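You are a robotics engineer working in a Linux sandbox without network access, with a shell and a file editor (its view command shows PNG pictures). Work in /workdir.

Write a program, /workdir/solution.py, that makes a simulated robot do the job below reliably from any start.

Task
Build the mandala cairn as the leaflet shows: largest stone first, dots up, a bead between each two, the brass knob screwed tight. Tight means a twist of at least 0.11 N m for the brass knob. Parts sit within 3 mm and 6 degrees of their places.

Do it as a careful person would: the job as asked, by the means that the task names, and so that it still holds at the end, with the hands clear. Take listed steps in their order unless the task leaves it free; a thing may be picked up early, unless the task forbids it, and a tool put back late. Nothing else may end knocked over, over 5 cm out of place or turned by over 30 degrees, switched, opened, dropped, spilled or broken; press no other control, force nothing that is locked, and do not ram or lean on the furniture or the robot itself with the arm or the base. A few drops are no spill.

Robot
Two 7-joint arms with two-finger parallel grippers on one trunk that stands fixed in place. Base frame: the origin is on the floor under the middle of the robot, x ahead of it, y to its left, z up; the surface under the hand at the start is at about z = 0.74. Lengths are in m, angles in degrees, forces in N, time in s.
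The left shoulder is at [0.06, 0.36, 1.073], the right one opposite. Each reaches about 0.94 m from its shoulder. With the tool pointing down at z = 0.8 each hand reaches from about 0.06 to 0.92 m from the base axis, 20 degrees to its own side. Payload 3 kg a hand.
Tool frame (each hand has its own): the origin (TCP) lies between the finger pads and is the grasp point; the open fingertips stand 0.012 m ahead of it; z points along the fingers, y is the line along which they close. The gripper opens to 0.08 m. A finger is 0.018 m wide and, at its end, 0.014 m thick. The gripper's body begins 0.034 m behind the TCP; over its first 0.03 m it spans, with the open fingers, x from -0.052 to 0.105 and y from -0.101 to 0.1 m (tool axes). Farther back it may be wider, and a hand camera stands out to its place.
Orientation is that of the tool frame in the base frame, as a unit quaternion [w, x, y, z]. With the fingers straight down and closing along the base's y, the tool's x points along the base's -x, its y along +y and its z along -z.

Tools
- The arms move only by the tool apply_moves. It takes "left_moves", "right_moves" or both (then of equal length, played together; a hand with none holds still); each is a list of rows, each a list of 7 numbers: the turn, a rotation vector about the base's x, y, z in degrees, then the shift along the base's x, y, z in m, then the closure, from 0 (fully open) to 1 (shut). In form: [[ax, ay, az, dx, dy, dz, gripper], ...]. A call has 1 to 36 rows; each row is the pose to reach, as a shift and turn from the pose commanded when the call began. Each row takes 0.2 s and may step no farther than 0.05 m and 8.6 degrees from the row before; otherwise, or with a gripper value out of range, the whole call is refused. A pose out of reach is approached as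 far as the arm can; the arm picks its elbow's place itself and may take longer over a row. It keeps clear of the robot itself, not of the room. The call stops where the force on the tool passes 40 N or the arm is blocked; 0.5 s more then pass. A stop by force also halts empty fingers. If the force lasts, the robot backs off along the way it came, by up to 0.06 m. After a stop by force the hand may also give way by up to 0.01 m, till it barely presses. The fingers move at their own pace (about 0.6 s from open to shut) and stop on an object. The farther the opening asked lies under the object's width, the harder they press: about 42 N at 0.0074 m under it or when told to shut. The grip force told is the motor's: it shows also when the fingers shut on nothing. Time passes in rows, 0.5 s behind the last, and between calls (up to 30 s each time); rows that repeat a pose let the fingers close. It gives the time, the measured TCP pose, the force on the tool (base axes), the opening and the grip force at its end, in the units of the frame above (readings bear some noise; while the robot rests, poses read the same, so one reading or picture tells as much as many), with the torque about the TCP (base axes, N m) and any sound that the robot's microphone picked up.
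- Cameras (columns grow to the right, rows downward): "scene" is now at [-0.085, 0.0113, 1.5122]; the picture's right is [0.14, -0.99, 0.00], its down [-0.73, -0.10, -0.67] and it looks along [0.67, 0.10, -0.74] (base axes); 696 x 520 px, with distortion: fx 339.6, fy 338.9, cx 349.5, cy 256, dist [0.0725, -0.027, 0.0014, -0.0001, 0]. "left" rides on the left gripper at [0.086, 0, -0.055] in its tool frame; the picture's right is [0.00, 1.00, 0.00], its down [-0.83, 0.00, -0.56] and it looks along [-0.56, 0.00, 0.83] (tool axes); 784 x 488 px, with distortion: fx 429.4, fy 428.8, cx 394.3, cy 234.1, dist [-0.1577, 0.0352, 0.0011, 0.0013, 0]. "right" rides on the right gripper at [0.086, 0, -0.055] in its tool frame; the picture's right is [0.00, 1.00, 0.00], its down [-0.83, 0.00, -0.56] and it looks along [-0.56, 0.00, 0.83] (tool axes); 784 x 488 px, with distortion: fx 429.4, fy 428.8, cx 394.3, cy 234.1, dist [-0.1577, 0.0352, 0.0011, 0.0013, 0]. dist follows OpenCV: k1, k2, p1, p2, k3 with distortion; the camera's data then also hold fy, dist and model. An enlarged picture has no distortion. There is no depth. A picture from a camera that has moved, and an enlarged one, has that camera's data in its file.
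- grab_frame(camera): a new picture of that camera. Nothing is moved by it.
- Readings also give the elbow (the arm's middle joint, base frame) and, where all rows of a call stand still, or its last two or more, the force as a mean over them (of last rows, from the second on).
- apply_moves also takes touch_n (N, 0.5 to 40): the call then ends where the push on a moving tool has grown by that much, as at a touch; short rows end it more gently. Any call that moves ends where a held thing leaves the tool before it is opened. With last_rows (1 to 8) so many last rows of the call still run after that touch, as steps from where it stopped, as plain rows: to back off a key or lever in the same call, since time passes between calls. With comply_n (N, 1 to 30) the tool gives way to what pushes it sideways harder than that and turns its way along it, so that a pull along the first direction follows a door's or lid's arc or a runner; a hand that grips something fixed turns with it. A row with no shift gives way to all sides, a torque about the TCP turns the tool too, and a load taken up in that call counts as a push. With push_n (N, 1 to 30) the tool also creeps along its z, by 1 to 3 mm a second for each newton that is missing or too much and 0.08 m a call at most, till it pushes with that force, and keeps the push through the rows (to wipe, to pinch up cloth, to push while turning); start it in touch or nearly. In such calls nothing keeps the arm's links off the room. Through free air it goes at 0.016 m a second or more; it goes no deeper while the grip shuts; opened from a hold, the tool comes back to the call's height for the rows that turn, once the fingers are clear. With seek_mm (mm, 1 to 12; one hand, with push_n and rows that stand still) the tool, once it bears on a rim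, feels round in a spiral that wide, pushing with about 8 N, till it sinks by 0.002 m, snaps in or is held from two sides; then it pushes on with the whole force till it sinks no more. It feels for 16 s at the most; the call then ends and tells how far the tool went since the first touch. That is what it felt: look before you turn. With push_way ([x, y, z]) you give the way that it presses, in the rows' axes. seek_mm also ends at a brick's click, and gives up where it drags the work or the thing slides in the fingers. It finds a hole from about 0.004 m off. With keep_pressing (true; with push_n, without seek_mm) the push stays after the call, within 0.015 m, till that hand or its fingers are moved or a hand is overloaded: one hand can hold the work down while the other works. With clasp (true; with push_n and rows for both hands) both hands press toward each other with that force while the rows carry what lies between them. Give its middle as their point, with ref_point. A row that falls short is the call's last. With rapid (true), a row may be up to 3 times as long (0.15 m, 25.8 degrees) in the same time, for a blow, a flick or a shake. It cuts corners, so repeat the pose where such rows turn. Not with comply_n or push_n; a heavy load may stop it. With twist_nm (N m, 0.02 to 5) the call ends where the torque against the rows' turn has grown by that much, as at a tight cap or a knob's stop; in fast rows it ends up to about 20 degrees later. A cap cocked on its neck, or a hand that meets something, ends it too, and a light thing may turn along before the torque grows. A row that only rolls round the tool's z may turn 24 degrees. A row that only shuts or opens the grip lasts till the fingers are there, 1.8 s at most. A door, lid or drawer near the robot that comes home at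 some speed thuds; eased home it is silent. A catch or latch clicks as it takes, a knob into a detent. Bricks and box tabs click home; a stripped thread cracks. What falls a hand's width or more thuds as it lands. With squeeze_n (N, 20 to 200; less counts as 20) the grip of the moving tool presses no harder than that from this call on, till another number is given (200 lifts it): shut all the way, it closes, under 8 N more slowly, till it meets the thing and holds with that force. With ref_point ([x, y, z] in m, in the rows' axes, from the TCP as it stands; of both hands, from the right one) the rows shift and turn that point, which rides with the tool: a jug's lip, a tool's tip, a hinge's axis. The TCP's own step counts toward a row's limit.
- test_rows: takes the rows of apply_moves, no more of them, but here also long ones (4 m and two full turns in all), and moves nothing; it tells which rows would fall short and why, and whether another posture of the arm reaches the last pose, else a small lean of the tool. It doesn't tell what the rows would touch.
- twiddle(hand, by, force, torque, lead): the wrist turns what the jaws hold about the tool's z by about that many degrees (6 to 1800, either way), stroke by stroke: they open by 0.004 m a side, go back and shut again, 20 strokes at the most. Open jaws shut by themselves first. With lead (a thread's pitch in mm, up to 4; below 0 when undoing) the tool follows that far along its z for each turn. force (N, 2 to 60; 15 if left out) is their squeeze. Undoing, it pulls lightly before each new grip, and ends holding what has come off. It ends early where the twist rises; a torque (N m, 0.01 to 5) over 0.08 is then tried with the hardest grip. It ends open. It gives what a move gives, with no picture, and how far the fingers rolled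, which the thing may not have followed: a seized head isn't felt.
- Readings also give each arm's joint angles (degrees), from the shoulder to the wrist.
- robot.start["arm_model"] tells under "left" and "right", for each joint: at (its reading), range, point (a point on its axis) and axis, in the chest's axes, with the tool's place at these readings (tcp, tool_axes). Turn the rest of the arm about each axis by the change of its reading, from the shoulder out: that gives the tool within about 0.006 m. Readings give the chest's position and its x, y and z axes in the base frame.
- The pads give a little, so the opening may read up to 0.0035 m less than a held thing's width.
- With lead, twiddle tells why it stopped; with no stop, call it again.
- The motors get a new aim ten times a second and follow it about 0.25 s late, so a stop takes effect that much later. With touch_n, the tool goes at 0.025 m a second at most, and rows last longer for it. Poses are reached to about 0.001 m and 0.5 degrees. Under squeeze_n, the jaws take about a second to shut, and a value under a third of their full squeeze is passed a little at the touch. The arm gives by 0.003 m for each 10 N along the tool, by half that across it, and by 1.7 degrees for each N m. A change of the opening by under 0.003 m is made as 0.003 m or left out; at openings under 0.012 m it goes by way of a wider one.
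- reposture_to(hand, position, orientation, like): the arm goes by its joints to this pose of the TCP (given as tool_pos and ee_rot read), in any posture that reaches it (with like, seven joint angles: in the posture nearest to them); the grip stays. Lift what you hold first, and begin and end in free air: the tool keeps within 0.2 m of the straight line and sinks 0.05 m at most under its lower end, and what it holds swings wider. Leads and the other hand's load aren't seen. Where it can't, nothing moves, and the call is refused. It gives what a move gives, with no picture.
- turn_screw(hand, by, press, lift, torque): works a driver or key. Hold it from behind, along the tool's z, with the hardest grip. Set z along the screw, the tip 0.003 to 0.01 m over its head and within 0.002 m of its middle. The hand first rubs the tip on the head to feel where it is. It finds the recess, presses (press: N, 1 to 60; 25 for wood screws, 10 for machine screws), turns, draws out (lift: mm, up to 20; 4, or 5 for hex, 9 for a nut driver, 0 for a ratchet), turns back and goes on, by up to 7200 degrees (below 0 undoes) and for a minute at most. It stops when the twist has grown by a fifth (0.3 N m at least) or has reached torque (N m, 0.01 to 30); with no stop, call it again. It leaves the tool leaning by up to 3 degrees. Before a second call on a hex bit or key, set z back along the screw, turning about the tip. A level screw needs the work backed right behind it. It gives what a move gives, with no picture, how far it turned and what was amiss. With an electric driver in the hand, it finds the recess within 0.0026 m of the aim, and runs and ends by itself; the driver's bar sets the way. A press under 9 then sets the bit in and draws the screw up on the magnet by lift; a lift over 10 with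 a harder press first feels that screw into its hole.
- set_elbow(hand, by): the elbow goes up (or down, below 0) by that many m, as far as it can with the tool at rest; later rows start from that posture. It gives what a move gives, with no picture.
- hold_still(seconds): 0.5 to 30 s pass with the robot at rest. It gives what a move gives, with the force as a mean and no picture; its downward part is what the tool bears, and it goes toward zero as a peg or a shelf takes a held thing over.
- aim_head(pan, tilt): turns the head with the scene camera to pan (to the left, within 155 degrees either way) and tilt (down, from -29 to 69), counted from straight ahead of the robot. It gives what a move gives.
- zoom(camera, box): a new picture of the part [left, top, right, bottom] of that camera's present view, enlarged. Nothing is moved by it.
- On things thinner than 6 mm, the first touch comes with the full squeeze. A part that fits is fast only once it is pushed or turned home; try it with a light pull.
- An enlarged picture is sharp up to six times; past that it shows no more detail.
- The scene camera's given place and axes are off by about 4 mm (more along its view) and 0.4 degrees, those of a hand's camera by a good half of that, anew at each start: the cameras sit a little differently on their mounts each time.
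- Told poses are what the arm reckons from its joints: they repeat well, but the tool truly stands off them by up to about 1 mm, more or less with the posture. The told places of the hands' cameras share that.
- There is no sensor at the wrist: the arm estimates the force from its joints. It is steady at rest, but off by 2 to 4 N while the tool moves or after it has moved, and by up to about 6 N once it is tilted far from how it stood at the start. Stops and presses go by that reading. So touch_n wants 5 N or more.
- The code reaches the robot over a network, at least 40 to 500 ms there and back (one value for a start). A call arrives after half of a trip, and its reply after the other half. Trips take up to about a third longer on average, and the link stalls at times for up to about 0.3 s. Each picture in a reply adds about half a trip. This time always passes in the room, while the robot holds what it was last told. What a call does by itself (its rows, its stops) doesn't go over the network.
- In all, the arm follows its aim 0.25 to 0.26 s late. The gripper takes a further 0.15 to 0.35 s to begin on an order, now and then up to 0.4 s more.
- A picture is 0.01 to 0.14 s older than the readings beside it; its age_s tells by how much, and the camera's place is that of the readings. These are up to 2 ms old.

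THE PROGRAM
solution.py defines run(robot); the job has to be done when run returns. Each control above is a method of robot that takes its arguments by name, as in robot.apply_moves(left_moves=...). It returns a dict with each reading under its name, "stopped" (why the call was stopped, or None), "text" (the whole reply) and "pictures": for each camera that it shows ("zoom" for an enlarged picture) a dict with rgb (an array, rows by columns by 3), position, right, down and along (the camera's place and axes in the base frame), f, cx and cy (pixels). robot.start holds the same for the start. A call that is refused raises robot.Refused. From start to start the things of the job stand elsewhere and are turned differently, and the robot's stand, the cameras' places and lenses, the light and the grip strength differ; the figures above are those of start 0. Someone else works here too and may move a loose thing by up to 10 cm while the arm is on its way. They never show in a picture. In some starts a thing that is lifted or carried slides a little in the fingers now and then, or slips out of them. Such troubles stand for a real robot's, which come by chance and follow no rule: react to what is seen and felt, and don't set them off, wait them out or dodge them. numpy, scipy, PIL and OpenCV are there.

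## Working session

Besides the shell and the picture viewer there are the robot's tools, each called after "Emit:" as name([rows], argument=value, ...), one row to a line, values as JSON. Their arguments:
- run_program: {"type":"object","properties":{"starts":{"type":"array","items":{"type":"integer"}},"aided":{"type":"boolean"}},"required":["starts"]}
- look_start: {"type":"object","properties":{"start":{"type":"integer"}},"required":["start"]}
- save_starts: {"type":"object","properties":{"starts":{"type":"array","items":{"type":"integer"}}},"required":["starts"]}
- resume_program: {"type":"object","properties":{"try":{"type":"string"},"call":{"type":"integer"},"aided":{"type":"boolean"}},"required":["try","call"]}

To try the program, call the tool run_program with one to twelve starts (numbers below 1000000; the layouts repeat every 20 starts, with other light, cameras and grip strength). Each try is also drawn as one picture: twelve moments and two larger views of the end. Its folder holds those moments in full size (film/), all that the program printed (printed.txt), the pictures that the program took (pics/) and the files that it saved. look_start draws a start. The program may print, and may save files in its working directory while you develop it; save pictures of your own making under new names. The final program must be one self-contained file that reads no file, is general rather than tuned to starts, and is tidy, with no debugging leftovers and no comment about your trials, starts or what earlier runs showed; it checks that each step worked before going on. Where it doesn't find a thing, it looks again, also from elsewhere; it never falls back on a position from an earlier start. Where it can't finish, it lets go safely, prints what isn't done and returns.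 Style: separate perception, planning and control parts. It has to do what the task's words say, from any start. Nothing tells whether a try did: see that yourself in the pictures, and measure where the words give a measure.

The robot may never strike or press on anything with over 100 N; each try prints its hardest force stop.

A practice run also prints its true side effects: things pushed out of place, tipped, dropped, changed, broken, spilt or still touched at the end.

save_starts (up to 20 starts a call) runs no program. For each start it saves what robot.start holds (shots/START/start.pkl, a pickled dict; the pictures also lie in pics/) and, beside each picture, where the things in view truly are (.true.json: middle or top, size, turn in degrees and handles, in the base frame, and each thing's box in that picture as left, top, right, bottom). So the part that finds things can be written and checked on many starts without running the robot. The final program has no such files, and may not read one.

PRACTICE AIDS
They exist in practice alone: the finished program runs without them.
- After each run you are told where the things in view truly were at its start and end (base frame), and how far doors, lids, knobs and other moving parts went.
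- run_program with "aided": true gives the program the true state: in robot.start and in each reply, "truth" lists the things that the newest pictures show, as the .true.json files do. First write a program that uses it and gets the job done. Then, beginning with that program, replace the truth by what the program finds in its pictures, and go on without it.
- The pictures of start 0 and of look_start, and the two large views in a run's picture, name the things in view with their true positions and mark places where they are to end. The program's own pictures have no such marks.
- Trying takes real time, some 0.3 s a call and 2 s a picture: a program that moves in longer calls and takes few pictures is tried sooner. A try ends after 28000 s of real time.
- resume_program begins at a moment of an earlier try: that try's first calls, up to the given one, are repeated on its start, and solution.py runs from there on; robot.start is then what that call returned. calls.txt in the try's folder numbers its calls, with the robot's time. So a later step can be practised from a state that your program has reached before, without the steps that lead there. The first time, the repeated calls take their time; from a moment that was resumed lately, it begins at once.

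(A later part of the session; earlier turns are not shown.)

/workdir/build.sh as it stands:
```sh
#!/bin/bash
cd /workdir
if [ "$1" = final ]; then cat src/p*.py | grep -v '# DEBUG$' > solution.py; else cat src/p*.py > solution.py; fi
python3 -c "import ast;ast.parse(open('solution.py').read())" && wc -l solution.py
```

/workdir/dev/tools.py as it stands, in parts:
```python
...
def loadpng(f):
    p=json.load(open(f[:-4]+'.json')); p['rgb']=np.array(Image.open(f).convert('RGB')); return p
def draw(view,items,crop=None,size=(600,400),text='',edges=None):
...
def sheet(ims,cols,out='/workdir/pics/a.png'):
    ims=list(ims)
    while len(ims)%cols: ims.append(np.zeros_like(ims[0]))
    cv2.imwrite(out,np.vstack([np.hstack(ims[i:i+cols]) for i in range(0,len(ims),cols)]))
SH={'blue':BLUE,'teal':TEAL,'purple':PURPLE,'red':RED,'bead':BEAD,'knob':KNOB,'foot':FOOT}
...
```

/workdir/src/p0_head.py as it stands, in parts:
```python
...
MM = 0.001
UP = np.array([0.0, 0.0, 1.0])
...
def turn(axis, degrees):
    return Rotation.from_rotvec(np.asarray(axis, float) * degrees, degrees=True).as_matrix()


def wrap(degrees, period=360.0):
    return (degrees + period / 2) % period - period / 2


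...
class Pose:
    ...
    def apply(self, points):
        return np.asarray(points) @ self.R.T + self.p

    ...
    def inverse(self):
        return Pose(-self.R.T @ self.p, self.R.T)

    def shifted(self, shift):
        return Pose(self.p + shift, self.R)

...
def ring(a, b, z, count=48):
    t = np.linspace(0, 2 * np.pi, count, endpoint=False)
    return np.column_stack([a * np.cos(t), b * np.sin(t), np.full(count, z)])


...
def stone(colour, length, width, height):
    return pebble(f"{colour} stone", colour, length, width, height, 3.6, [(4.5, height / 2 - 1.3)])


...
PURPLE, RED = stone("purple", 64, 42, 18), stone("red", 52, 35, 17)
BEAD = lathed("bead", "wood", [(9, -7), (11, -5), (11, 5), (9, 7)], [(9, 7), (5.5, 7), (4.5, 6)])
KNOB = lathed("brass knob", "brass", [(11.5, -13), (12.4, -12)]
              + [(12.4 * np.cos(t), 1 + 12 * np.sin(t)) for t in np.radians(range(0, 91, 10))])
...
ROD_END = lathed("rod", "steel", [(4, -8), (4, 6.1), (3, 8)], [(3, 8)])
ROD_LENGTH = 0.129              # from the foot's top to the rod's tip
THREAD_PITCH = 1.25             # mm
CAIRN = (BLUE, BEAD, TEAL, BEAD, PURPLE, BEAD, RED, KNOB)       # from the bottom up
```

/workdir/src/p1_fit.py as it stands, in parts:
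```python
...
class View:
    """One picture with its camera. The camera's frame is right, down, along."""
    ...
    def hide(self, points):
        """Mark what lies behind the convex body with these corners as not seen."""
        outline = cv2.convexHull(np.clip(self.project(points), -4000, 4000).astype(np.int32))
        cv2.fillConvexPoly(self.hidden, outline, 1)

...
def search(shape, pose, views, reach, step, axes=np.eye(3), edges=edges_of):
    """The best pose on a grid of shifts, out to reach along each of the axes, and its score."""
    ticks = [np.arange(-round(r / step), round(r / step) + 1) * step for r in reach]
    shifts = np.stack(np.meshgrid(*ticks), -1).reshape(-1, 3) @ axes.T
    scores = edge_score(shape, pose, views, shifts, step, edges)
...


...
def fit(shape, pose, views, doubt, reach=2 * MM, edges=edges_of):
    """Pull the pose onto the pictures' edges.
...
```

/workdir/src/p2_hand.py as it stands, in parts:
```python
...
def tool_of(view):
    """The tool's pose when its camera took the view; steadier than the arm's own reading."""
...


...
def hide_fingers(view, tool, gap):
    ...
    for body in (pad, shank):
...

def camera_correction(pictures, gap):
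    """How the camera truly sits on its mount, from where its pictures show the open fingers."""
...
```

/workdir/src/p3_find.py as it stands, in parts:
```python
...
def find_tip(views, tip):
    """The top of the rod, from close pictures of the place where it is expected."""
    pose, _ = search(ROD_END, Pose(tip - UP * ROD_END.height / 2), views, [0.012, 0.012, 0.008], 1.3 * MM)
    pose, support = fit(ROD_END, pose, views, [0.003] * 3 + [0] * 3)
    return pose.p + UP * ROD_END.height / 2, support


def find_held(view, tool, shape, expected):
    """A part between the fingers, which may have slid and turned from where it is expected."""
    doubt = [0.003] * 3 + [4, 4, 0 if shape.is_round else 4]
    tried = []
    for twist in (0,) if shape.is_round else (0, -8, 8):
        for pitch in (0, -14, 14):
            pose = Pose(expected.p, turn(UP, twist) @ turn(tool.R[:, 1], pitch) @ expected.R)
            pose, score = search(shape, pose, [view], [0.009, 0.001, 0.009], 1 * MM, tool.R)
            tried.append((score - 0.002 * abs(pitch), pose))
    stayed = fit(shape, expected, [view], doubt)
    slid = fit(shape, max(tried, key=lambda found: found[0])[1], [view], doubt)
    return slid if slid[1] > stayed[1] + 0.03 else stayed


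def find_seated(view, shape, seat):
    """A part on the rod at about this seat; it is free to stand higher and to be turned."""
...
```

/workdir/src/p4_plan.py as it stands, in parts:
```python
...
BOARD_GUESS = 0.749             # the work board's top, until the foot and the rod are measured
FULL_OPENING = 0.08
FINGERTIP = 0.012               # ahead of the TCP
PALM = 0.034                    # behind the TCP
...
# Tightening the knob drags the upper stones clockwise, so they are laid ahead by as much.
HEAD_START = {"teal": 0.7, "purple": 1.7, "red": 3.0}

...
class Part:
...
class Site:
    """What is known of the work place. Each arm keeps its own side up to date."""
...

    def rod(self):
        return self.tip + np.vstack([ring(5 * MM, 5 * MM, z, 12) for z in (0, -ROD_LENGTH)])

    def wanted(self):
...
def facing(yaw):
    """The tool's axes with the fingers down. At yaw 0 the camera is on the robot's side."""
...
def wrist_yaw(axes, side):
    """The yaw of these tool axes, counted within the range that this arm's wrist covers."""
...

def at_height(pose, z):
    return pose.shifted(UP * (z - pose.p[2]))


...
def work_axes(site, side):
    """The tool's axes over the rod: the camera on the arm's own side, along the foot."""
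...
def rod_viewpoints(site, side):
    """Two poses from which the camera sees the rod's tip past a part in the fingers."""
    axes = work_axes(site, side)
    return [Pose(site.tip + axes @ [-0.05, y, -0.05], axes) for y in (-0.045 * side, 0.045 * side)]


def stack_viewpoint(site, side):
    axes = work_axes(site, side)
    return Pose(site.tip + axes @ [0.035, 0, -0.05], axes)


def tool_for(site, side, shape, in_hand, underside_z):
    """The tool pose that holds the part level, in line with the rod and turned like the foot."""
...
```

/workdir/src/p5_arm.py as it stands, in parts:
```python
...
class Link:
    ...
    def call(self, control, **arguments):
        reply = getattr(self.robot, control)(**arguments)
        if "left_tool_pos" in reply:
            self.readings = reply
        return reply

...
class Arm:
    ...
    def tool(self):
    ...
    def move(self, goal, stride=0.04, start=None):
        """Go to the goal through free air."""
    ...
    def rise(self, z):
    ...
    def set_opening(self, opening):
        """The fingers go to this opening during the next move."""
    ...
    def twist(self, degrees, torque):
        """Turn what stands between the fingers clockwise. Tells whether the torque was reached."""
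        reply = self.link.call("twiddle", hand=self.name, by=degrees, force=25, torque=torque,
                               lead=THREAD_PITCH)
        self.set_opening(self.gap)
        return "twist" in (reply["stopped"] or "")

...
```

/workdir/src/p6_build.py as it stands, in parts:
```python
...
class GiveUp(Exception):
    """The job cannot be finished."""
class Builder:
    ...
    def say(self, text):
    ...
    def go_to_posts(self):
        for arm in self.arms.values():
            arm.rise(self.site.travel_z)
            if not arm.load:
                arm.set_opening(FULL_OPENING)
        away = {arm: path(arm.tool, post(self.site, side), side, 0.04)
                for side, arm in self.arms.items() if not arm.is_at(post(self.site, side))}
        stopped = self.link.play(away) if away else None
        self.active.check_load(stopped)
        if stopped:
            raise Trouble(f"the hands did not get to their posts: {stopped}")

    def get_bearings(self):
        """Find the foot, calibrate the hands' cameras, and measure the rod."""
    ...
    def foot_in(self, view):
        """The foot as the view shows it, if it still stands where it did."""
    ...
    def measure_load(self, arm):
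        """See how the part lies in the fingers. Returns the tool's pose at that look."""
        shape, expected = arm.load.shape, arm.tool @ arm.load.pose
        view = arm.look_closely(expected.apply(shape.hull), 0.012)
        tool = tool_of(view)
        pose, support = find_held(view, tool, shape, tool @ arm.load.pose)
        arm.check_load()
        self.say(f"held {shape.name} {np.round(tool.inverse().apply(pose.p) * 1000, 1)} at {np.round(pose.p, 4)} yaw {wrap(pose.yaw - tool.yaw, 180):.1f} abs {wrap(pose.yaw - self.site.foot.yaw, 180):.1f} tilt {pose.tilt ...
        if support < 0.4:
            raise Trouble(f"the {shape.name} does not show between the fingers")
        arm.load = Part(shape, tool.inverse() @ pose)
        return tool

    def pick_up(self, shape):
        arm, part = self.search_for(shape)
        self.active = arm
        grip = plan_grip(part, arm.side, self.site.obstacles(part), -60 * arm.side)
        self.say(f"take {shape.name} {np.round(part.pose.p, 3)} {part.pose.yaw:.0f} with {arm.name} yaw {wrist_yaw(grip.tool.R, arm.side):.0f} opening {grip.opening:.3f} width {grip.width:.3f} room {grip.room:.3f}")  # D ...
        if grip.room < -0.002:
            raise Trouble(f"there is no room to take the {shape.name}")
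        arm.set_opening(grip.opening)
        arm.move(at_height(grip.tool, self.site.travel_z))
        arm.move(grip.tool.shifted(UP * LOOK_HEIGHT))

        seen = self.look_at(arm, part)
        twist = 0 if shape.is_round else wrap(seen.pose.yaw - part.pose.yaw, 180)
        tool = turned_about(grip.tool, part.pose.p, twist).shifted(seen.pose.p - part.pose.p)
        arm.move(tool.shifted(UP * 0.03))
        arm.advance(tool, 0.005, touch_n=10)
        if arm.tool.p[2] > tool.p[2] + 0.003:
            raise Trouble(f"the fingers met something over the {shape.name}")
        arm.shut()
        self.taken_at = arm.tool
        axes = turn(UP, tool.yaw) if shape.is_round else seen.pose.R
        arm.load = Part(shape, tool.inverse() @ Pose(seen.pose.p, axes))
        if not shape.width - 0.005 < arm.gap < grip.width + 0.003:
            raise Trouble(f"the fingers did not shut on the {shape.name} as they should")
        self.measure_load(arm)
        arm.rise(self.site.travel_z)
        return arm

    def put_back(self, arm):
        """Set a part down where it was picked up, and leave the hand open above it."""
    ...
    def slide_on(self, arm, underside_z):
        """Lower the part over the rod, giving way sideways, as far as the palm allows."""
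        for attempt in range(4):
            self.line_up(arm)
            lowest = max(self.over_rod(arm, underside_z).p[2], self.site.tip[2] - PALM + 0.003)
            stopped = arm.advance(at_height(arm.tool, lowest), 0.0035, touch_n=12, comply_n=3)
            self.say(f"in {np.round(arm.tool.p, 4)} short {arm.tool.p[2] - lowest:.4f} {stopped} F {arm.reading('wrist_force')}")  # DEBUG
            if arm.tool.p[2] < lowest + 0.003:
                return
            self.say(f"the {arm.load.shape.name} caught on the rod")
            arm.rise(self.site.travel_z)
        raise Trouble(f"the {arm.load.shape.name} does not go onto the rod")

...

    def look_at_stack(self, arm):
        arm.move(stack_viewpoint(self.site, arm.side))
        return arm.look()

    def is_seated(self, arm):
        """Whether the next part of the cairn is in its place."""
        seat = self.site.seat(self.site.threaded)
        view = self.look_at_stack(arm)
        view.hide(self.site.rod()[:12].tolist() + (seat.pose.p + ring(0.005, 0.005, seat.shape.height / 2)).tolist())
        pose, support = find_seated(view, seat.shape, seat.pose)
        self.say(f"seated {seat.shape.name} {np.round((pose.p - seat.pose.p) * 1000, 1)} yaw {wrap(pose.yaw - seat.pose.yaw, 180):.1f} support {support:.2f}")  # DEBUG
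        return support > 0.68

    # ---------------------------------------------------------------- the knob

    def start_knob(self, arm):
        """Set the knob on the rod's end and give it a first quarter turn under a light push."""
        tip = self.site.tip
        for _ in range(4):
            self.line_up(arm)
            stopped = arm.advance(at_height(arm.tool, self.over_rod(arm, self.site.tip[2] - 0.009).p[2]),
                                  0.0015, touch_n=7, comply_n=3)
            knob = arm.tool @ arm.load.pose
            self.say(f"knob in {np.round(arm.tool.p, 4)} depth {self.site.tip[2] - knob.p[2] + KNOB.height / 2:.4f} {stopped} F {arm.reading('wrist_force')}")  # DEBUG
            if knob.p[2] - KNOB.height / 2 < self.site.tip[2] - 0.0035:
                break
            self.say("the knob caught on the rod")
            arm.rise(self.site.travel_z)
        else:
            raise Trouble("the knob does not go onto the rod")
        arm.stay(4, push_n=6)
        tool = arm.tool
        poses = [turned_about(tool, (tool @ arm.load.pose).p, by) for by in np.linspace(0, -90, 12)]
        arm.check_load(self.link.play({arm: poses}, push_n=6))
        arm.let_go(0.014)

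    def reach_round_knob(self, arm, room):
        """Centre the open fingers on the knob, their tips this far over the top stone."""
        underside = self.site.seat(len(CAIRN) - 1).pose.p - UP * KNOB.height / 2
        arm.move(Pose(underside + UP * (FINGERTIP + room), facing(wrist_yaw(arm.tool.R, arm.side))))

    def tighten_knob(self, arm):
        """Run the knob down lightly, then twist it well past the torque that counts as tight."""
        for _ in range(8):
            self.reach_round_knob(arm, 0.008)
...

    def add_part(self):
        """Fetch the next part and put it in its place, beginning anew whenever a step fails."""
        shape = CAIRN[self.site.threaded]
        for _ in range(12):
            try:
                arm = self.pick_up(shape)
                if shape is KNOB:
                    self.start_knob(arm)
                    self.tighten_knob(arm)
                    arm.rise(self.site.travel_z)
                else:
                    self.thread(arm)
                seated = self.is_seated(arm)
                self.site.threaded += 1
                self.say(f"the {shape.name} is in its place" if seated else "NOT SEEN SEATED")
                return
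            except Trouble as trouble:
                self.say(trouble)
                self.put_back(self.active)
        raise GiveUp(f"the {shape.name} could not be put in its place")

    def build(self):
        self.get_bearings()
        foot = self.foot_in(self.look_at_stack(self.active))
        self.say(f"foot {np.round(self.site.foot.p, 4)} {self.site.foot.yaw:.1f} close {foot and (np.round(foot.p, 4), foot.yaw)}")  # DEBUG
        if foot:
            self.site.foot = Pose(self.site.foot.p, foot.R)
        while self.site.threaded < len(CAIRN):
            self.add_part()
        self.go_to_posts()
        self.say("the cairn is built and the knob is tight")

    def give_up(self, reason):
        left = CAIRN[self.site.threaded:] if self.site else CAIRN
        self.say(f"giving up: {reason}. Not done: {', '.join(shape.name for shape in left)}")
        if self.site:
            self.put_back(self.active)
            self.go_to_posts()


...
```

```bash
cd /workdir; cat > dev/t14.py <<'E'
exec(open('/workdir/dev/tools.py').read())
R='/workdir/runs/013_start22/pics/'
corr=camera_correction([loadpng(R+'000_left.png'),loadpng(R+'002_left.png')],0.0802)[0]
print(corr.p)
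def V(n,gap):
    v=View(loadpng(R+n+'_zoom.png'),corr); hide_fingers(v,tool_of(v),gap); return v
ims=[]
vs=[V('138',0.0413),V('141',0.0413)]
tip,sup=find_tip(vs,np.array([0.563,0.008,0.906])); print(tip,sup)
for v in vs: ims.append(draw(v,[(ROD_END,Pose(tip-UP*0.008))],2.0,(500,380),'rod %.2f'%sup))
for n in('135','143','153','157'):
    v=V(n,0.0413); tool=tool_of(v)
    exp=tool@Pose(np.array([0,0,0.007]),facing(0))
    pose,sup=find_held(v,tool,PURPLE,exp); print(n,tool.inverse().apply(pose.p),sup)
    ims.append(draw(v,[(PURPLE,pose)],1.2,(500,380),n+' %.2f'%sup))
sheet(ims,3)
E
python3 dev/t14.py
```

```text
[-0.0001 -0.0021 -0.003 ]
[0.5629 0.0081 0.9064] 0.5083333333333333
135 [ 0.0011 -0.      0.0064] 0.6063829787234043
143 [0.0004 0.     0.0076] 0.7052631578947368
153 [0.0006 0.     0.0074] 0.7473684210526316
157 [ 0.0007 -0.0001  0.0074] 0.7578947368421053
```

View /workdir/pics/a.png

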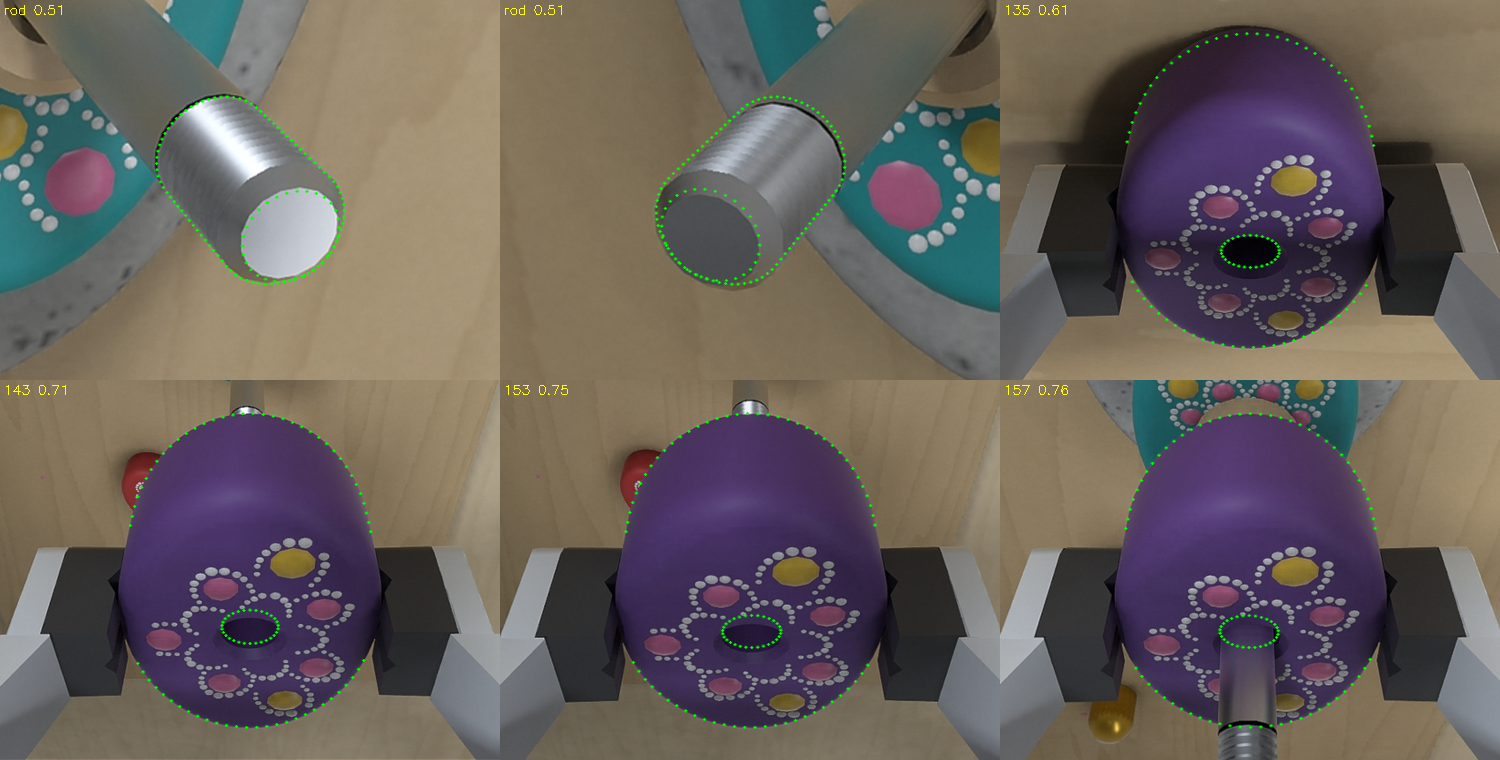

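```bash
cd /workdir; cat > dev/t15.py <<'E'
exec(open('/workdir/dev/tools.py').read())
import re
def find_held2(view, tool, shape, expected):
    doubt = [0.003] * 3 + [4, 4, 0 if shape.is_round else 4]
    tried = []
    for twist in (0,) if shape.is_round else (0, -8, 8):
        for pitch in (0, -14, 14):
            pose = Pose(expected.p, turn(UP, twist) @ turn(tool.R[:, 1], pitch) @ expected.R)
            pose, score = search(shape, pose, [view], [0.009, 0.001, 0.009], 1 * MM, tool.R)
            tried.append((score - 0.002 * abs(pitch), pose))
    sight=(expected.p-view.camera.p)/np.linalg.norm(expected.p-view.camera.p)
    stayed = max((fit(shape, expected.shifted(depth*sight), [view], doubt) for depth in (0,-0.002,0.002)), key=lambda f:f[1])
    slid = fit(shape, max(tried, key=lambda found: found[0])[1], [view], doubt)
    return slid if slid[1] > stayed[1] + 0.03 else stayed
for s in (22,36,28):
    R=f'/workdir/runs/013_start{s}/pics/'
    lines=[l for l in open(f'/workdir/runs/013_start{s}/printed.txt') if ' held ' in l]
    C={'left':camera_correction([loadpng(R+'000_left.png'),loadpng(R+'002_left.png')],0.0802)[0],'right':camera_correction([loadpng(R+'000_right.png'),loadpng(R+'003_right.png')],0.0802)[0]}
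    tip=np.array(re.findall(r'-?\d+\.\d+',open(f'/workdir/runs/013_start{s}/printed.txt').readline())[1:4],float)
    k=0; hand='left'
    for f in sorted(glob.glob(R+'*.png')):
        if 'left' in f: hand='left'
        if 'right' in f: hand='right'
        if 'zoom' not in f: continue
        p=loadpng(f); t=tool_of(View(p))
        if t.p[2]>0.8 and np.linalg.norm((t.p-tip)[:2])>0.03: continue
        l=lines[k]; k+=1
        sh=[SH[n] for n in SH if n in l][0]; gap=float(l.split()[-1])
        v=View(p,C[hand]); hide_fingers(v,t,gap)
        if t.p[2]<0.8: held=Pose(np.array([0,0,0.016-sh.height/2]),facing(0))
        pose,sup=find_held2(v,t,sh,t@held); held=t.inverse()@pose
        if sh is not BEAD: print(s,sh.name[:6],np.round(held.p*1000,1),'tilt %.1f'%pose.tilt,'%.2f'%sup,'| was',re.search(r'\[.*?\]',l)[0],l.split()[-3])
E
time python3 dev/t15.py
```

```text
22 blue s [0.5 0.  5.4] tilt 0.4 0.82 | was [0.4 0.  5.5] 0.81
22 blue s [0.4 0.  5.5] tilt 0.2 0.80 | was [0.2 0.  5.6] 0.80
22 blue s [0.4 0.  5.5] tilt 0.2 0.86 | was [0.3 0.  5.6] 0.86
22 teal s [ 0.5 -0.   6.2] tilt 0.5 0.75 | was [ 0.3 -0.   6.3] 0.75
22 teal s [0.1 0.  6.5] tilt 0.6 0.80 | was [-0.   0.   6.6] 0.79
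22 teal s [ 0.2 -0.   6.4] tilt 1.2 0.79 | was [ 0.  -0.   6.5] 0.78
22 purple [ 1.1 -0.   6.4] tilt 1.5 0.61 | was [ 1.  -0.   6.5] 0.61
22 purple [0.4 0.  7.6] tilt 2.4 0.71 | was [ 1.5 -0.   6.1] 0.54
22 purple [0.6 0.  7.4] tilt 0.3 0.76 | was [0.4 0.  7.5] 0.76
22 purple [ 0.7 -0.1  7.4] tilt 1.3 0.78 | was [ 0.5 -0.1  7.5] 0.76
22 red st [ 0.9 -0.1  7. ] tilt 0.9 0.79 | was [ 0.7 -0.   7.1] 0.79
22 red st [ 0.9 -0.1  7. ] tilt 0.2 0.84 | was [ 0.7 -0.1  7.1] 0.84
22 red st [ 1.1 -0.   6.9] tilt 0.8 0.79 | was [ 0.9 -0.   7. ] 0.79
22 brass  [-0.1 -0.   2.9] tilt 3.4 0.81 | was [-0.2 -0.   3. ] 0.83
22 brass  [ 0.8 -0.   2. ] tilt 0.8 0.82 | was [ 0.6 -0.1  2.1] 0.83
36 blue s [ 1.  -0.   5.9] tilt 0.5 0.79 | was [ 0.8 -0.   5.9] 0.76
36 blue s [0.9 0.  5.9] tilt 0.3 0.81 | was [0.7 0.  6. ] 0.80
36 blue s [0.9 0.  5.9] tilt 1.2 0.82 | was [0.7 0.  6. ] 0.81
36 teal s [ 0.6 -0.2  5.3] tilt 0.7 0.83 | was [ 0.5 -0.1  5.3] 0.81
36 teal s [ 0.4 -0.1  5.4] tilt 0.4 0.80 | was [ 0.3 -0.1  5.5] 0.78
36 teal s [ 0.4 -0.1  5.4] tilt 0.5 0.76 | was [ 0.3 -0.1  5.5] 0.74
36 purple [ 1.1 -0.   6.1] tilt 1.4 0.60 | was [ 1.1 -0.   6.2] 0.59
36 purple [ 0.6 -0.   7.2] tilt 2.2 0.73 | was [ 1.2 -0.   6.1] 0.54
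36 purple [0.6 0.1 7.3] tilt 1.3 0.77 | was [0.6 0.  7.3] 0.74
36 red st [ 1.  -0.1  7.2] tilt 0.7 0.86 | was [ 0.8 -0.1  7.3] 0.84
36 red st [ 0.7 -0.1  7.4] tilt 0.6 0.82 | was [ 0.5 -0.1  7.5] 0.82
36 red st [ 0.8 -0.1  7.4] tilt 0.3 0.77 | was [ 0.7 -0.1  7.5] 0.76
36 brass  [ 0.3 -0.1  3.1] tilt 3.0 0.79 | was [ 0.1 -0.2  3.2] 0.77
36 brass  [ 0.9 -0.1  2.3] tilt 1.2 0.84 | was [ 0.8 -0.1  2.4] 0.86
28 blue s [0.3 0.2 5.7] tilt 0.9 0.73 | was [1.4 0.1 5. ] 0.66
28 blue s [1.3 0.1 5.9] tilt 1.4 0.88 | was [1.1 0.1 6. ] 0.86
28 blue s [1.3 0.  5.9] tilt 0.8 0.88 | was [1.1 0.  6. ] 0.86
28 teal s [1.5 0.  5.5] tilt 1.2 0.61 | was [1.2 0.  5.7] 0.61
28 teal s [1.3 0.1 5.6] tilt 0.3 0.58 | was [1.1 0.1 5.8] 0.57
28 teal s [0.8 0.1 6.7] tilt 1.7 0.78 | was [0.6 0.1 6.9] 0.78
28 purple [ 0.3 -0.   6.1] tilt 0.9 0.88 | was [ 0.  -0.   6.2] 0.88
28 purple [0.1 0.1 6.2] tilt 0.8 0.82 | was [-0.2  0.1  6.3] 0.82
28 purple [ 0.1 -0.   6.2] tilt 0.7 0.77 | was [-0.1 -0.   6.3] 0.76
28 red st [0.6 0.1 7.3] tilt 0.8 0.85 | was [0.4 0.1 7.4] 0.84
28 red st [0.4 0.1 7.4] tilt 0.6 0.87 | was [0.2 0.1 7.5] 0.86
28 red st [0.6 0.1 7.4] tilt 0.2 0.80 | was [0.3 0.1 7.5] 0.78
28 brass  [1.  0.1 2.3] tilt 1.0 0.75 | was [-0.   0.2  3.2] 0.67
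28 brass  [ 0.7 -0.   2.4] tilt 1.4 0.85 | was [0.5 0.  2.6] 0.81
real	0m23.264s
user	0m21.145s
sys	0m1.205s
```

```bash
cd /workdir; python3 - <<'E'
s=open('dev/t15.py').read()
s=s.replace("stayed = max((fit(shape, expected.shifted(depth*sight), [view], doubt) for depth in (0,-0.002,0.002)), key=lambda f:f[1])",
"stayed = max((fit(shape, expected.shifted(depth*sight), [view], doubt, reach) for depth in (0,-0.002,0.002) for reach in (0.002,0.0035)), key=lambda f:f[1])")
s=s.replace("if t.p[2]<0.8: held=Pose(np.array([0,0,0.016-sh.height/2]),facing(0))","if t.p[2]<0.8: held=Pose(np.array([0,0,0.016-sh.height/2]),facing(0)); continue")
open('dev/t15.py','w').write(s)
E
time python3 dev/t15.py
```

```text
22 blue s [0.4 0.  5.5] tilt 0.2 0.82 | was [0.2 0.  5.6] 0.80
22 blue s [0.4 0.  5.5] tilt 0.2 0.89 | was [0.3 0.  5.6] 0.86
22 teal s [0.1 0.  6.5] tilt 0.7 0.85 | was [-0.   0.   6.6] 0.79
22 teal s [0.2 0.  6.5] tilt 1.1 0.79 | was [ 0.  -0.   6.5] 0.78
22 purple [0.6 0.  7.4] tilt 2.1 0.72 | was [ 1.5 -0.   6.1] 0.54
22 purple [0.6 0.  7.4] tilt 0.3 0.77 | was [0.4 0.  7.5] 0.76
22 purple [ 0.7 -0.2  7.4] tilt 1.6 0.85 | was [ 0.5 -0.1  7.5] 0.76
22 red st [ 0.9 -0.1  6.9] tilt 0.2 0.88 | was [ 0.7 -0.1  7.1] 0.84
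22 red st [ 1.2 -0.1  6.8] tilt 0.2 0.84 | was [ 0.9 -0.   7. ] 0.79
22 brass  [ 0.8 -0.1  2. ] tilt 1.8 1.00 | was [ 0.6 -0.1  2.1] 0.83
36 blue s [0.9 0.  5.9] tilt 0.3 0.83 | was [0.7 0.  6. ] 0.80
36 blue s [0.9 0.  5.9] tilt 1.2 0.87 | was [0.7 0.  6. ] 0.81
36 teal s [ 0.5 -0.1  5.3] tilt 0.3 0.85 | was [ 0.3 -0.1  5.5] 0.78
36 teal s [ 0.4 -0.1  5.4] tilt 0.5 0.84 | was [ 0.3 -0.1  5.5] 0.74
36 purple [ 0.6 -0.   7.2] tilt 2.2 0.78 | was [ 1.2 -0.   6.1] 0.54
36 purple [0.7 0.1 7.2] tilt 1.2 0.81 | was [0.6 0.  7.3] 0.74
36 red st [ 0.9 -0.1  7.3] tilt 0.3 0.85 | was [ 0.5 -0.1  7.5] 0.82
36 red st [ 0.9 -0.1  7.3] tilt 0.2 0.85 | was [ 0.7 -0.1  7.5] 0.76
36 brass  [ 1.  -0.1  2.3] tilt 2.1 1.00 | was [ 0.8 -0.1  2.4] 0.86
28 blue s [1.3 0.1 5.9] tilt 1.4 0.91 | was [1.1 0.1 6. ] 0.86
28 blue s [1.3 0.  5.9] tilt 0.9 0.93 | was [1.1 0.  6. ] 0.86
28 teal s [0.9 0.1 6.6] tilt 1.4 0.84 | was [1.1 0.1 5.8] 0.57
28 teal s [0.8 0.1 6.7] tilt 1.8 0.85 | was [0.6 0.1 6.9] 0.78
28 purple [0.  0.1 6.2] tilt 0.7 0.84 | was [-0.2  0.1  6.3] 0.82
28 purple [ 0.1 -0.   6.2] tilt 0.8 0.84 | was [-0.1 -0.   6.3] 0.76
28 red st [0.5 0.1 7.3] tilt 0.8 0.91 | was [0.2 0.1 7.5] 0.86
28 red st [0.7 0.1 7.3] tilt 0.2 0.87 | was [0.3 0.1 7.5] 0.78
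28 brass  [0.8 0.  2.4] tilt 1.3 1.00 | was [0.5 0.  2.6] 0.81
real	0m19.406s
user	0m17.856s
sys	0m1.007s
```

```bash
cd /workdir; python3 - <<'E'
import json,glob
t=json.load(open('shots/0/pics/000_scene.true.json'))
for x in (t if isinstance(t,list) else t['things']): print(json.dumps(x)[:330])
for s in range(20):
    t=json.load(open(f'shots/{s}/pics/000_scene.true.json'))
    t=t if isinstance(t,list) else t['things']
    f=[x for x in t if x['name']=='cairn foot'][0]
    print(s,[round(v,3) for v in [vv for k,vv in f.items() if isinstance(vv,list)][0][:2]],end='; ')
E
```

```text
{"name": "drilled blue stone", "centre": [0.544, 0.307, 0.759], "size": [0.088, 0.056, 0.02], "yaw": 136.0, "tilt": 0, "foot_top_z": [0.749, 0.769], "box": [265, 250, 294, 271]}
{"name": "wooden bead", "centre": [0.653, 0.299, 0.756], "size": [0.022, 0.022, 0.014], "yaw": -90.0, "tilt": 0, "foot_top_z": [0.749, 0.763], "box": [288, 231, 296, 239]}
{"name": "drilled teal stone", "centre": [0.643, -0.171, 0.758], "size": [0.076, 0.049, 0.019], "yaw": 10.0, "tilt": 0, "foot_top_z": [0.749, 0.768], "box": [435, 241, 453, 263]}
{"name": "wooden bead", "centre": [0.633, -0.079, 0.756], "size": [0.022, 0.022, 0.014], "yaw": -136.0, "tilt": 0, "foot_top_z": [0.749, 0.763], "box": [409, 248, 417, 255]}
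{"name": "drilled purple stone", "centre": [0.643, 0.389, 0.758], "size": [0.064, 0.042, 0.018], "yaw": 5.0, "tilt": 0, "foot_top_z": [0.749, 0.767], "box": [256, 226, 271, 243]}
{"name": "wooden bead", "centre": [0.543, 0.389, 0.756], "size": [0.022, 0.022, 0.014], "yaw": -90.0, "tilt": 0, "foot_top_z": [0.749, 0.763], "box": [249, 254, 257, 262]}
{"name": "drilled red stone", "centre": [0.553, -0.081, 0.757], "size": [0.052, 0.035, 0.017], "yaw": -10.0, "tilt": 0, "foot_top_z": [0.749, 0.766], "box": [407, 264, 419, 281]}
{"name": "brass knob", "centre": [0.543, -0.171, 0.762], "size": [0.025, 0.025, 0.026], "yaw": -90.0, "tilt": 0, "foot_top_z": [0.749, 0.774], "box": [441, 273, 451, 283]}
{"name": "cairn foot", "centre": [0.613, 0.109, 0.827], "size": [0.16, 0.11, 0.157], "yaw": -90.0, "tilt": 0, "foot_top_z": [0.749, 0.906], "box": [323, 212, 376, 265]}
{"name": "cairn work board", "centre": [0.593, 0.109, 0.744], "size": [0.8, 0.3, 0.009], "yaw": -90.0, "tilt": 0, "foot_top_z": [0.74, 0.749], "box": [200, 212, 495, 317]}
0 [0.613, 0.109]; 1 [0.613, 0.009]; 2 [0.563, 0.009]; 3 [0.613, 0.059]; 4 [0.663, 0.009]; 5 [0.613, -0.041]; 6 [0.713, -0.041]; 7 [0.663, 0.009]; 8 [0.613, -0.091]; 9 [0.663, 0.009]; 10 [0.663, -0.041]; 11 [0.613, 0.009]; 12 [0.613, -0.041]; 13 [0.563, 0.009]; 14 [0.663, 0.009]; 15 [0.713, -0.091]; 16 [0.463, 0.009]; 17 [0.613, -0.041]; 18 [0.613, -0.091]; 19 [0.663, -0.091]; 
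```

```bash
cd /workdir; python3 - <<'E'
def sub(f,a,b,n=1):
    s=open(f).read(); assert s.count(a)>=1,(f,a); open(f,'w').write(s.replace(a,b,n))
f='src/p3_find.py'
sub(f,'''    pose, support = fit(ROD_END, pose, views, [0.003] * 3 + [0] * 3)
    return pose.p + UP * ROD_END.height / 2, support
''','''    pose, _ = fit(ROD_END, pose, views, [0.003] * 3 + [0] * 3)
    support = min(fit(ROD_END, pose, [view], [0.0005] * 3 + [0] * 3)[1] for view in views)
    return pose.p + UP * ROD_END.height / 2, support
''')
sub(f,'''    stayed = fit(shape, expected, [view], doubt)
    slid = fit(shape, max(tried, key=lambda found: found[0])[1], [view], doubt)
''','''    sight = expected.p - view.camera.p
    stayed = max((fit(shape, expected.shifted(share * sight), [view], doubt, 3.5 * MM)
                  for share in (0, -0.02, 0.02)), key=lambda found: found[1])
    slid = fit(shape, max(tried, key=lambda found: found[0])[1], [view], doubt, 3.5 * MM)
''')
f='src/p4_plan.py'
sub(f,'''FULL_OPENING = 0.08
''','''SHOULDER = np.array([0.06, 0.36, 1.073])        # the left one
ARM_LENGTH = 0.705              # from the shoulder to the wrist, with the elbow still a little bent
WRIST = (0.088, 0.207)          # beside the tool's axis and behind the TCP
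FULL_OPENING = 0.08
''')
sub(f,'HEAD_START = {"teal": 0.7, "purple": 1.7, "red": 3.0}','HEAD_START = {"teal": 0.7, "purple": 1.8, "red": 4.0}')
sub(f,'''def at_height(pose, z):''','''def in_reach(tool, side):
    """Whether this arm gets to the pose, with the fingers about straight down."""
    x, y, z = tool.apply([0, 0, -WRIST[1]]) - SHOULDER * [1, side, 1]
    return np.hypot(np.hypot(x, y) - WRIST[0], z) < ARM_LENGTH


def at_height(pose, z):''')
sub(f,'''    """Two poses from which the camera sees the rod's tip past a part in the fingers."""
    axes = work_axes(site, side)
    return [Pose(site.tip + axes @ [-0.05, y, -0.05], axes) for y in (-0.045 * side, 0.045 * side)]
''','''    """Two poses from which the camera sees the rod's tip past a part in the fingers.

    They lie beyond the rod, so for a far rod the camera is swung round to its far side.
    """
    for swing in range(0, 106, 15):
        axes = turn(UP, -swing * side) @ work_axes(site, side)
        poses = [Pose(site.tip + axes @ [-0.05, y, -0.05], axes) for y in (-0.045 * side, 0.045 * side)]
        if all(in_reach(pose, side) for pose in poses):
            break
    return poses
''')
f='src/p5_arm.py'
sub(f,'''        self.set_opening(self.gap)
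        return "twist"''','''        print("   twiddle", degrees, torque, reply["stopped"], "|", " ".join(line for line in reply["text"].splitlines() if not line.startswith(("left_", "right_", "chest", "head"))), self.tool.p)  # DEBUG
        self.set_opening(self.gap)
        return "twist"''')
sub(f,'''        if "left_tool_pos" in reply:
''','''        [print("   ", reply["time"], line) for line in reply["text"].splitlines() if "sound" in line.lower() or "heard" in line.lower()]  # DEBUG
        if "left_tool_pos" in reply:
''')
f='src/p6_build.py'
sub(f,'''        self.measure_load(arm)
        arm.rise(self.site.travel_z)
        return arm
''','''        arm.rise(self.site.travel_z)
        return arm
''')
sub(f,"if support < 0.4:","if support < 0.45:")
sub(f,"for attempt in range(4):","for _ in range(4):")
sub(f,"        tip = self.site.tip\n        for _ in range(4):","        for _ in range(4):")
s=open(f).read()
a=s.index("    def is_seated(self, arm):"); b=s.index("    # ---------------------------------------------------------------- the knob")
s=s[:a]+'''    def see_on_rod(self, arm, seat):
        """The pose of a part that belongs at this seat, if it shows there."""
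        view = self.look_at_stack(arm)
        if seat.shape is not KNOB:
            view.hide(self.site.rod(seat.pose.p[2] + seat.shape.height / 2))
        pose, support = find_seated(view, seat.shape, seat.pose)
        self.say(f"seated {seat.shape.name} {np.round((pose.p - seat.pose.p) * 1000, 1)} yaw {wrap(pose.yaw - seat.pose.yaw, 180):.1f} support {support:.2f}")  # DEBUG
        return pose if support > 0.68 else None

'''+s[b:]
a=s.index("    def add_part(self):"); b=s.index("    def give_up(self")
s=s[:a]+'''    def add_part(self):
        """Fetch the next part and put it on the rod, beginning anew whenever a step fails."""
        seat = self.site.seat(self.site.threaded)
        if seat.shape is KNOB:
            seat = Part(KNOB, Pose(self.site.tip + UP * (KNOB.height / 2 - KNOB_LEAD_IN)))
        for _ in range(15):
            try:
                arm = self.pick_up(seat.shape)
                (self.start_knob if seat.shape is KNOB else self.thread)(arm)
            except Trouble as trouble:
                self.say(trouble)
                self.put_back(self.active)
                if not isinstance(trouble, Slipped):
                    continue
            if self.see_on_rod(self.active, seat):
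                self.site.threaded += 1
                self.say(f"the {seat.shape.name} is on the rod")
                return
            self.say(f"the {seat.shape.name} is not on the rod")
        raise GiveUp(f"the {seat.shape.name} could not be put on the rod")

    def build(self):
        self.get_bearings()
        foot = self.foot_in(self.look_at_stack(self.active))
        self.say(f"foot {np.round(self.site.foot.p, 4)} {self.site.foot.yaw:.1f} close {foot and (np.round(foot.p, 4), foot.yaw)}")  # DEBUG
        if foot:
            self.site.foot = Pose(self.site.foot.p, foot.R)
        while self.site.threaded < len(CAIRN):
            self.add_part()
        self.tighten_knob(self.active)
        self.see_on_rod(self.active, self.site.seat(len(CAIRN) - 1))
        self.go_to_posts()
        self.say("the cairn is built and the knob is tight")

'''+s[b:]
s=s.replace('''    def look_at_stack(self, arm):
''','''    def look_at_stack(self, arm):
        arm.rise(self.site.travel_z)
''')
s=s.replace('''        """Centre the open fingers on the knob, their tips this far over the top stone."""
        underside = self.site.seat(len(CAIRN) - 1).pose.p - UP * KNOB.height / 2
        arm.move(Pose(underside + UP * (FINGERTIP + room), facing(wrist_yaw(arm.tool.R, arm.side))))
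''','''        """Centre the open fingers on the knob, their tips this far over the top stone."""
        underside = self.site.seat(len(CAIRN) - 1).pose.p - UP * KNOB.height / 2
        goal = Pose(underside + UP * (FINGERTIP + room), facing(wrist_yaw(arm.tool.R, arm.side)))
        if np.linalg.norm((goal.p - arm.tool.p)[:2]) > 0.005:
            arm.move(at_height(goal, self.site.travel_z))
        arm.move(goal, 0.015)
''')
open(f,'w').write(s)
sub('src/p4_plan.py','''    def rod(self):
        return self.tip + np.vstack([ring(5 * MM, 5 * MM, z, 12) for z in (0, -ROD_LENGTH)])
''','''    def rod(self, from_z=None):
        """Points round the rod at its tip and at its lower end, or at this height."""
        length = ROD_LENGTH if from_z is None else self.tip[2] - from_z
        return self.tip + np.vstack([ring(5 * MM, 5 * MM, z, 12) for z in (0, -length)])
''')
sub('src/p0_head.py','THREAD_PITCH = 1.25             # mm\n','THREAD_PITCH = 1.25             # mm\nKNOB_LEAD_IN = 0.0055           # how far the rod enters the knob before the thread bites\n')
E
./build.sh; python3 - <<'E'
exec(open('/workdir/dev/tools.py').read())
for x,y in((0.713,-0.091),(0.713,-0.041),(0.663,-0.091),(0.663,-0.041),(0.663,0.009),(0.613,0.109),(0.613,-0.091)):
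    site=Site(Pose(np.array([x,y,0.763]),turn(UP,90)))
    print(x,y,[(round(wrist_yaw(rod_viewpoints(site,s)[0].R,s)),[bool(in_reach(p,s)) for p in rod_viewpoints(site,s)]) for s in(1,-1)])
R='/workdir/runs/013_start22/pics/'
corr=camera_correction([loadpng(R+'000_left.png'),loadpng(R+'002_left.png')],0.0802)[0]
def V(n,gap):
    v=View(loadpng(R+n+'_zoom.png'),corr); hide_fingers(v,tool_of(v),gap); return v
vs=[V('138',0.0413),V('141',0.0413)]
print(find_tip(vs,np.array([0.563,0.008,0.906])))
for d in([0.025,0,0],[0,0.025,0],[0,-0.025,0],[-0.02,0.02,0]): print(find_tip(vs,np.array([0.563,0.008,0.906])+d))
E
```

```text
1206 solution.py
0.713 -0.091 [(-180, [True, True]), (90, [True, True])]
0.713 -0.041 [(-150, [True, True]), (105, [True, True])]
0.663 -0.091 [(-150, [True, True]), (90, [True, True])]
0.663 -0.041 [(-105, [True, True]), (90, [True, True])]
0.663 0.009 [(-90, [True, True]), (90, [True, True])]
0.613 0.109 [(-90, [True, True]), (120, [True, True])]
0.613 -0.091 [(-90, [True, True]), (90, [True, True])]
(array([0.5629, 0.0081, 0.9064]), 0.925)
(array([0.5852, 0.0112, 0.9051]), 0.075)
(array([0.5624, 0.0248, 0.8961]), 0.275)
(array([ 0.5543, -0.0079,  0.9006]), 0.07954545454545454)
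(array([0.539 , 0.0167, 0.9075]), 0.05)
```

```bash
cd /workdir; python3 -m pyflakes solution.py 2>&1 | head
```

```text
python3.13: No module named pyflakes
```

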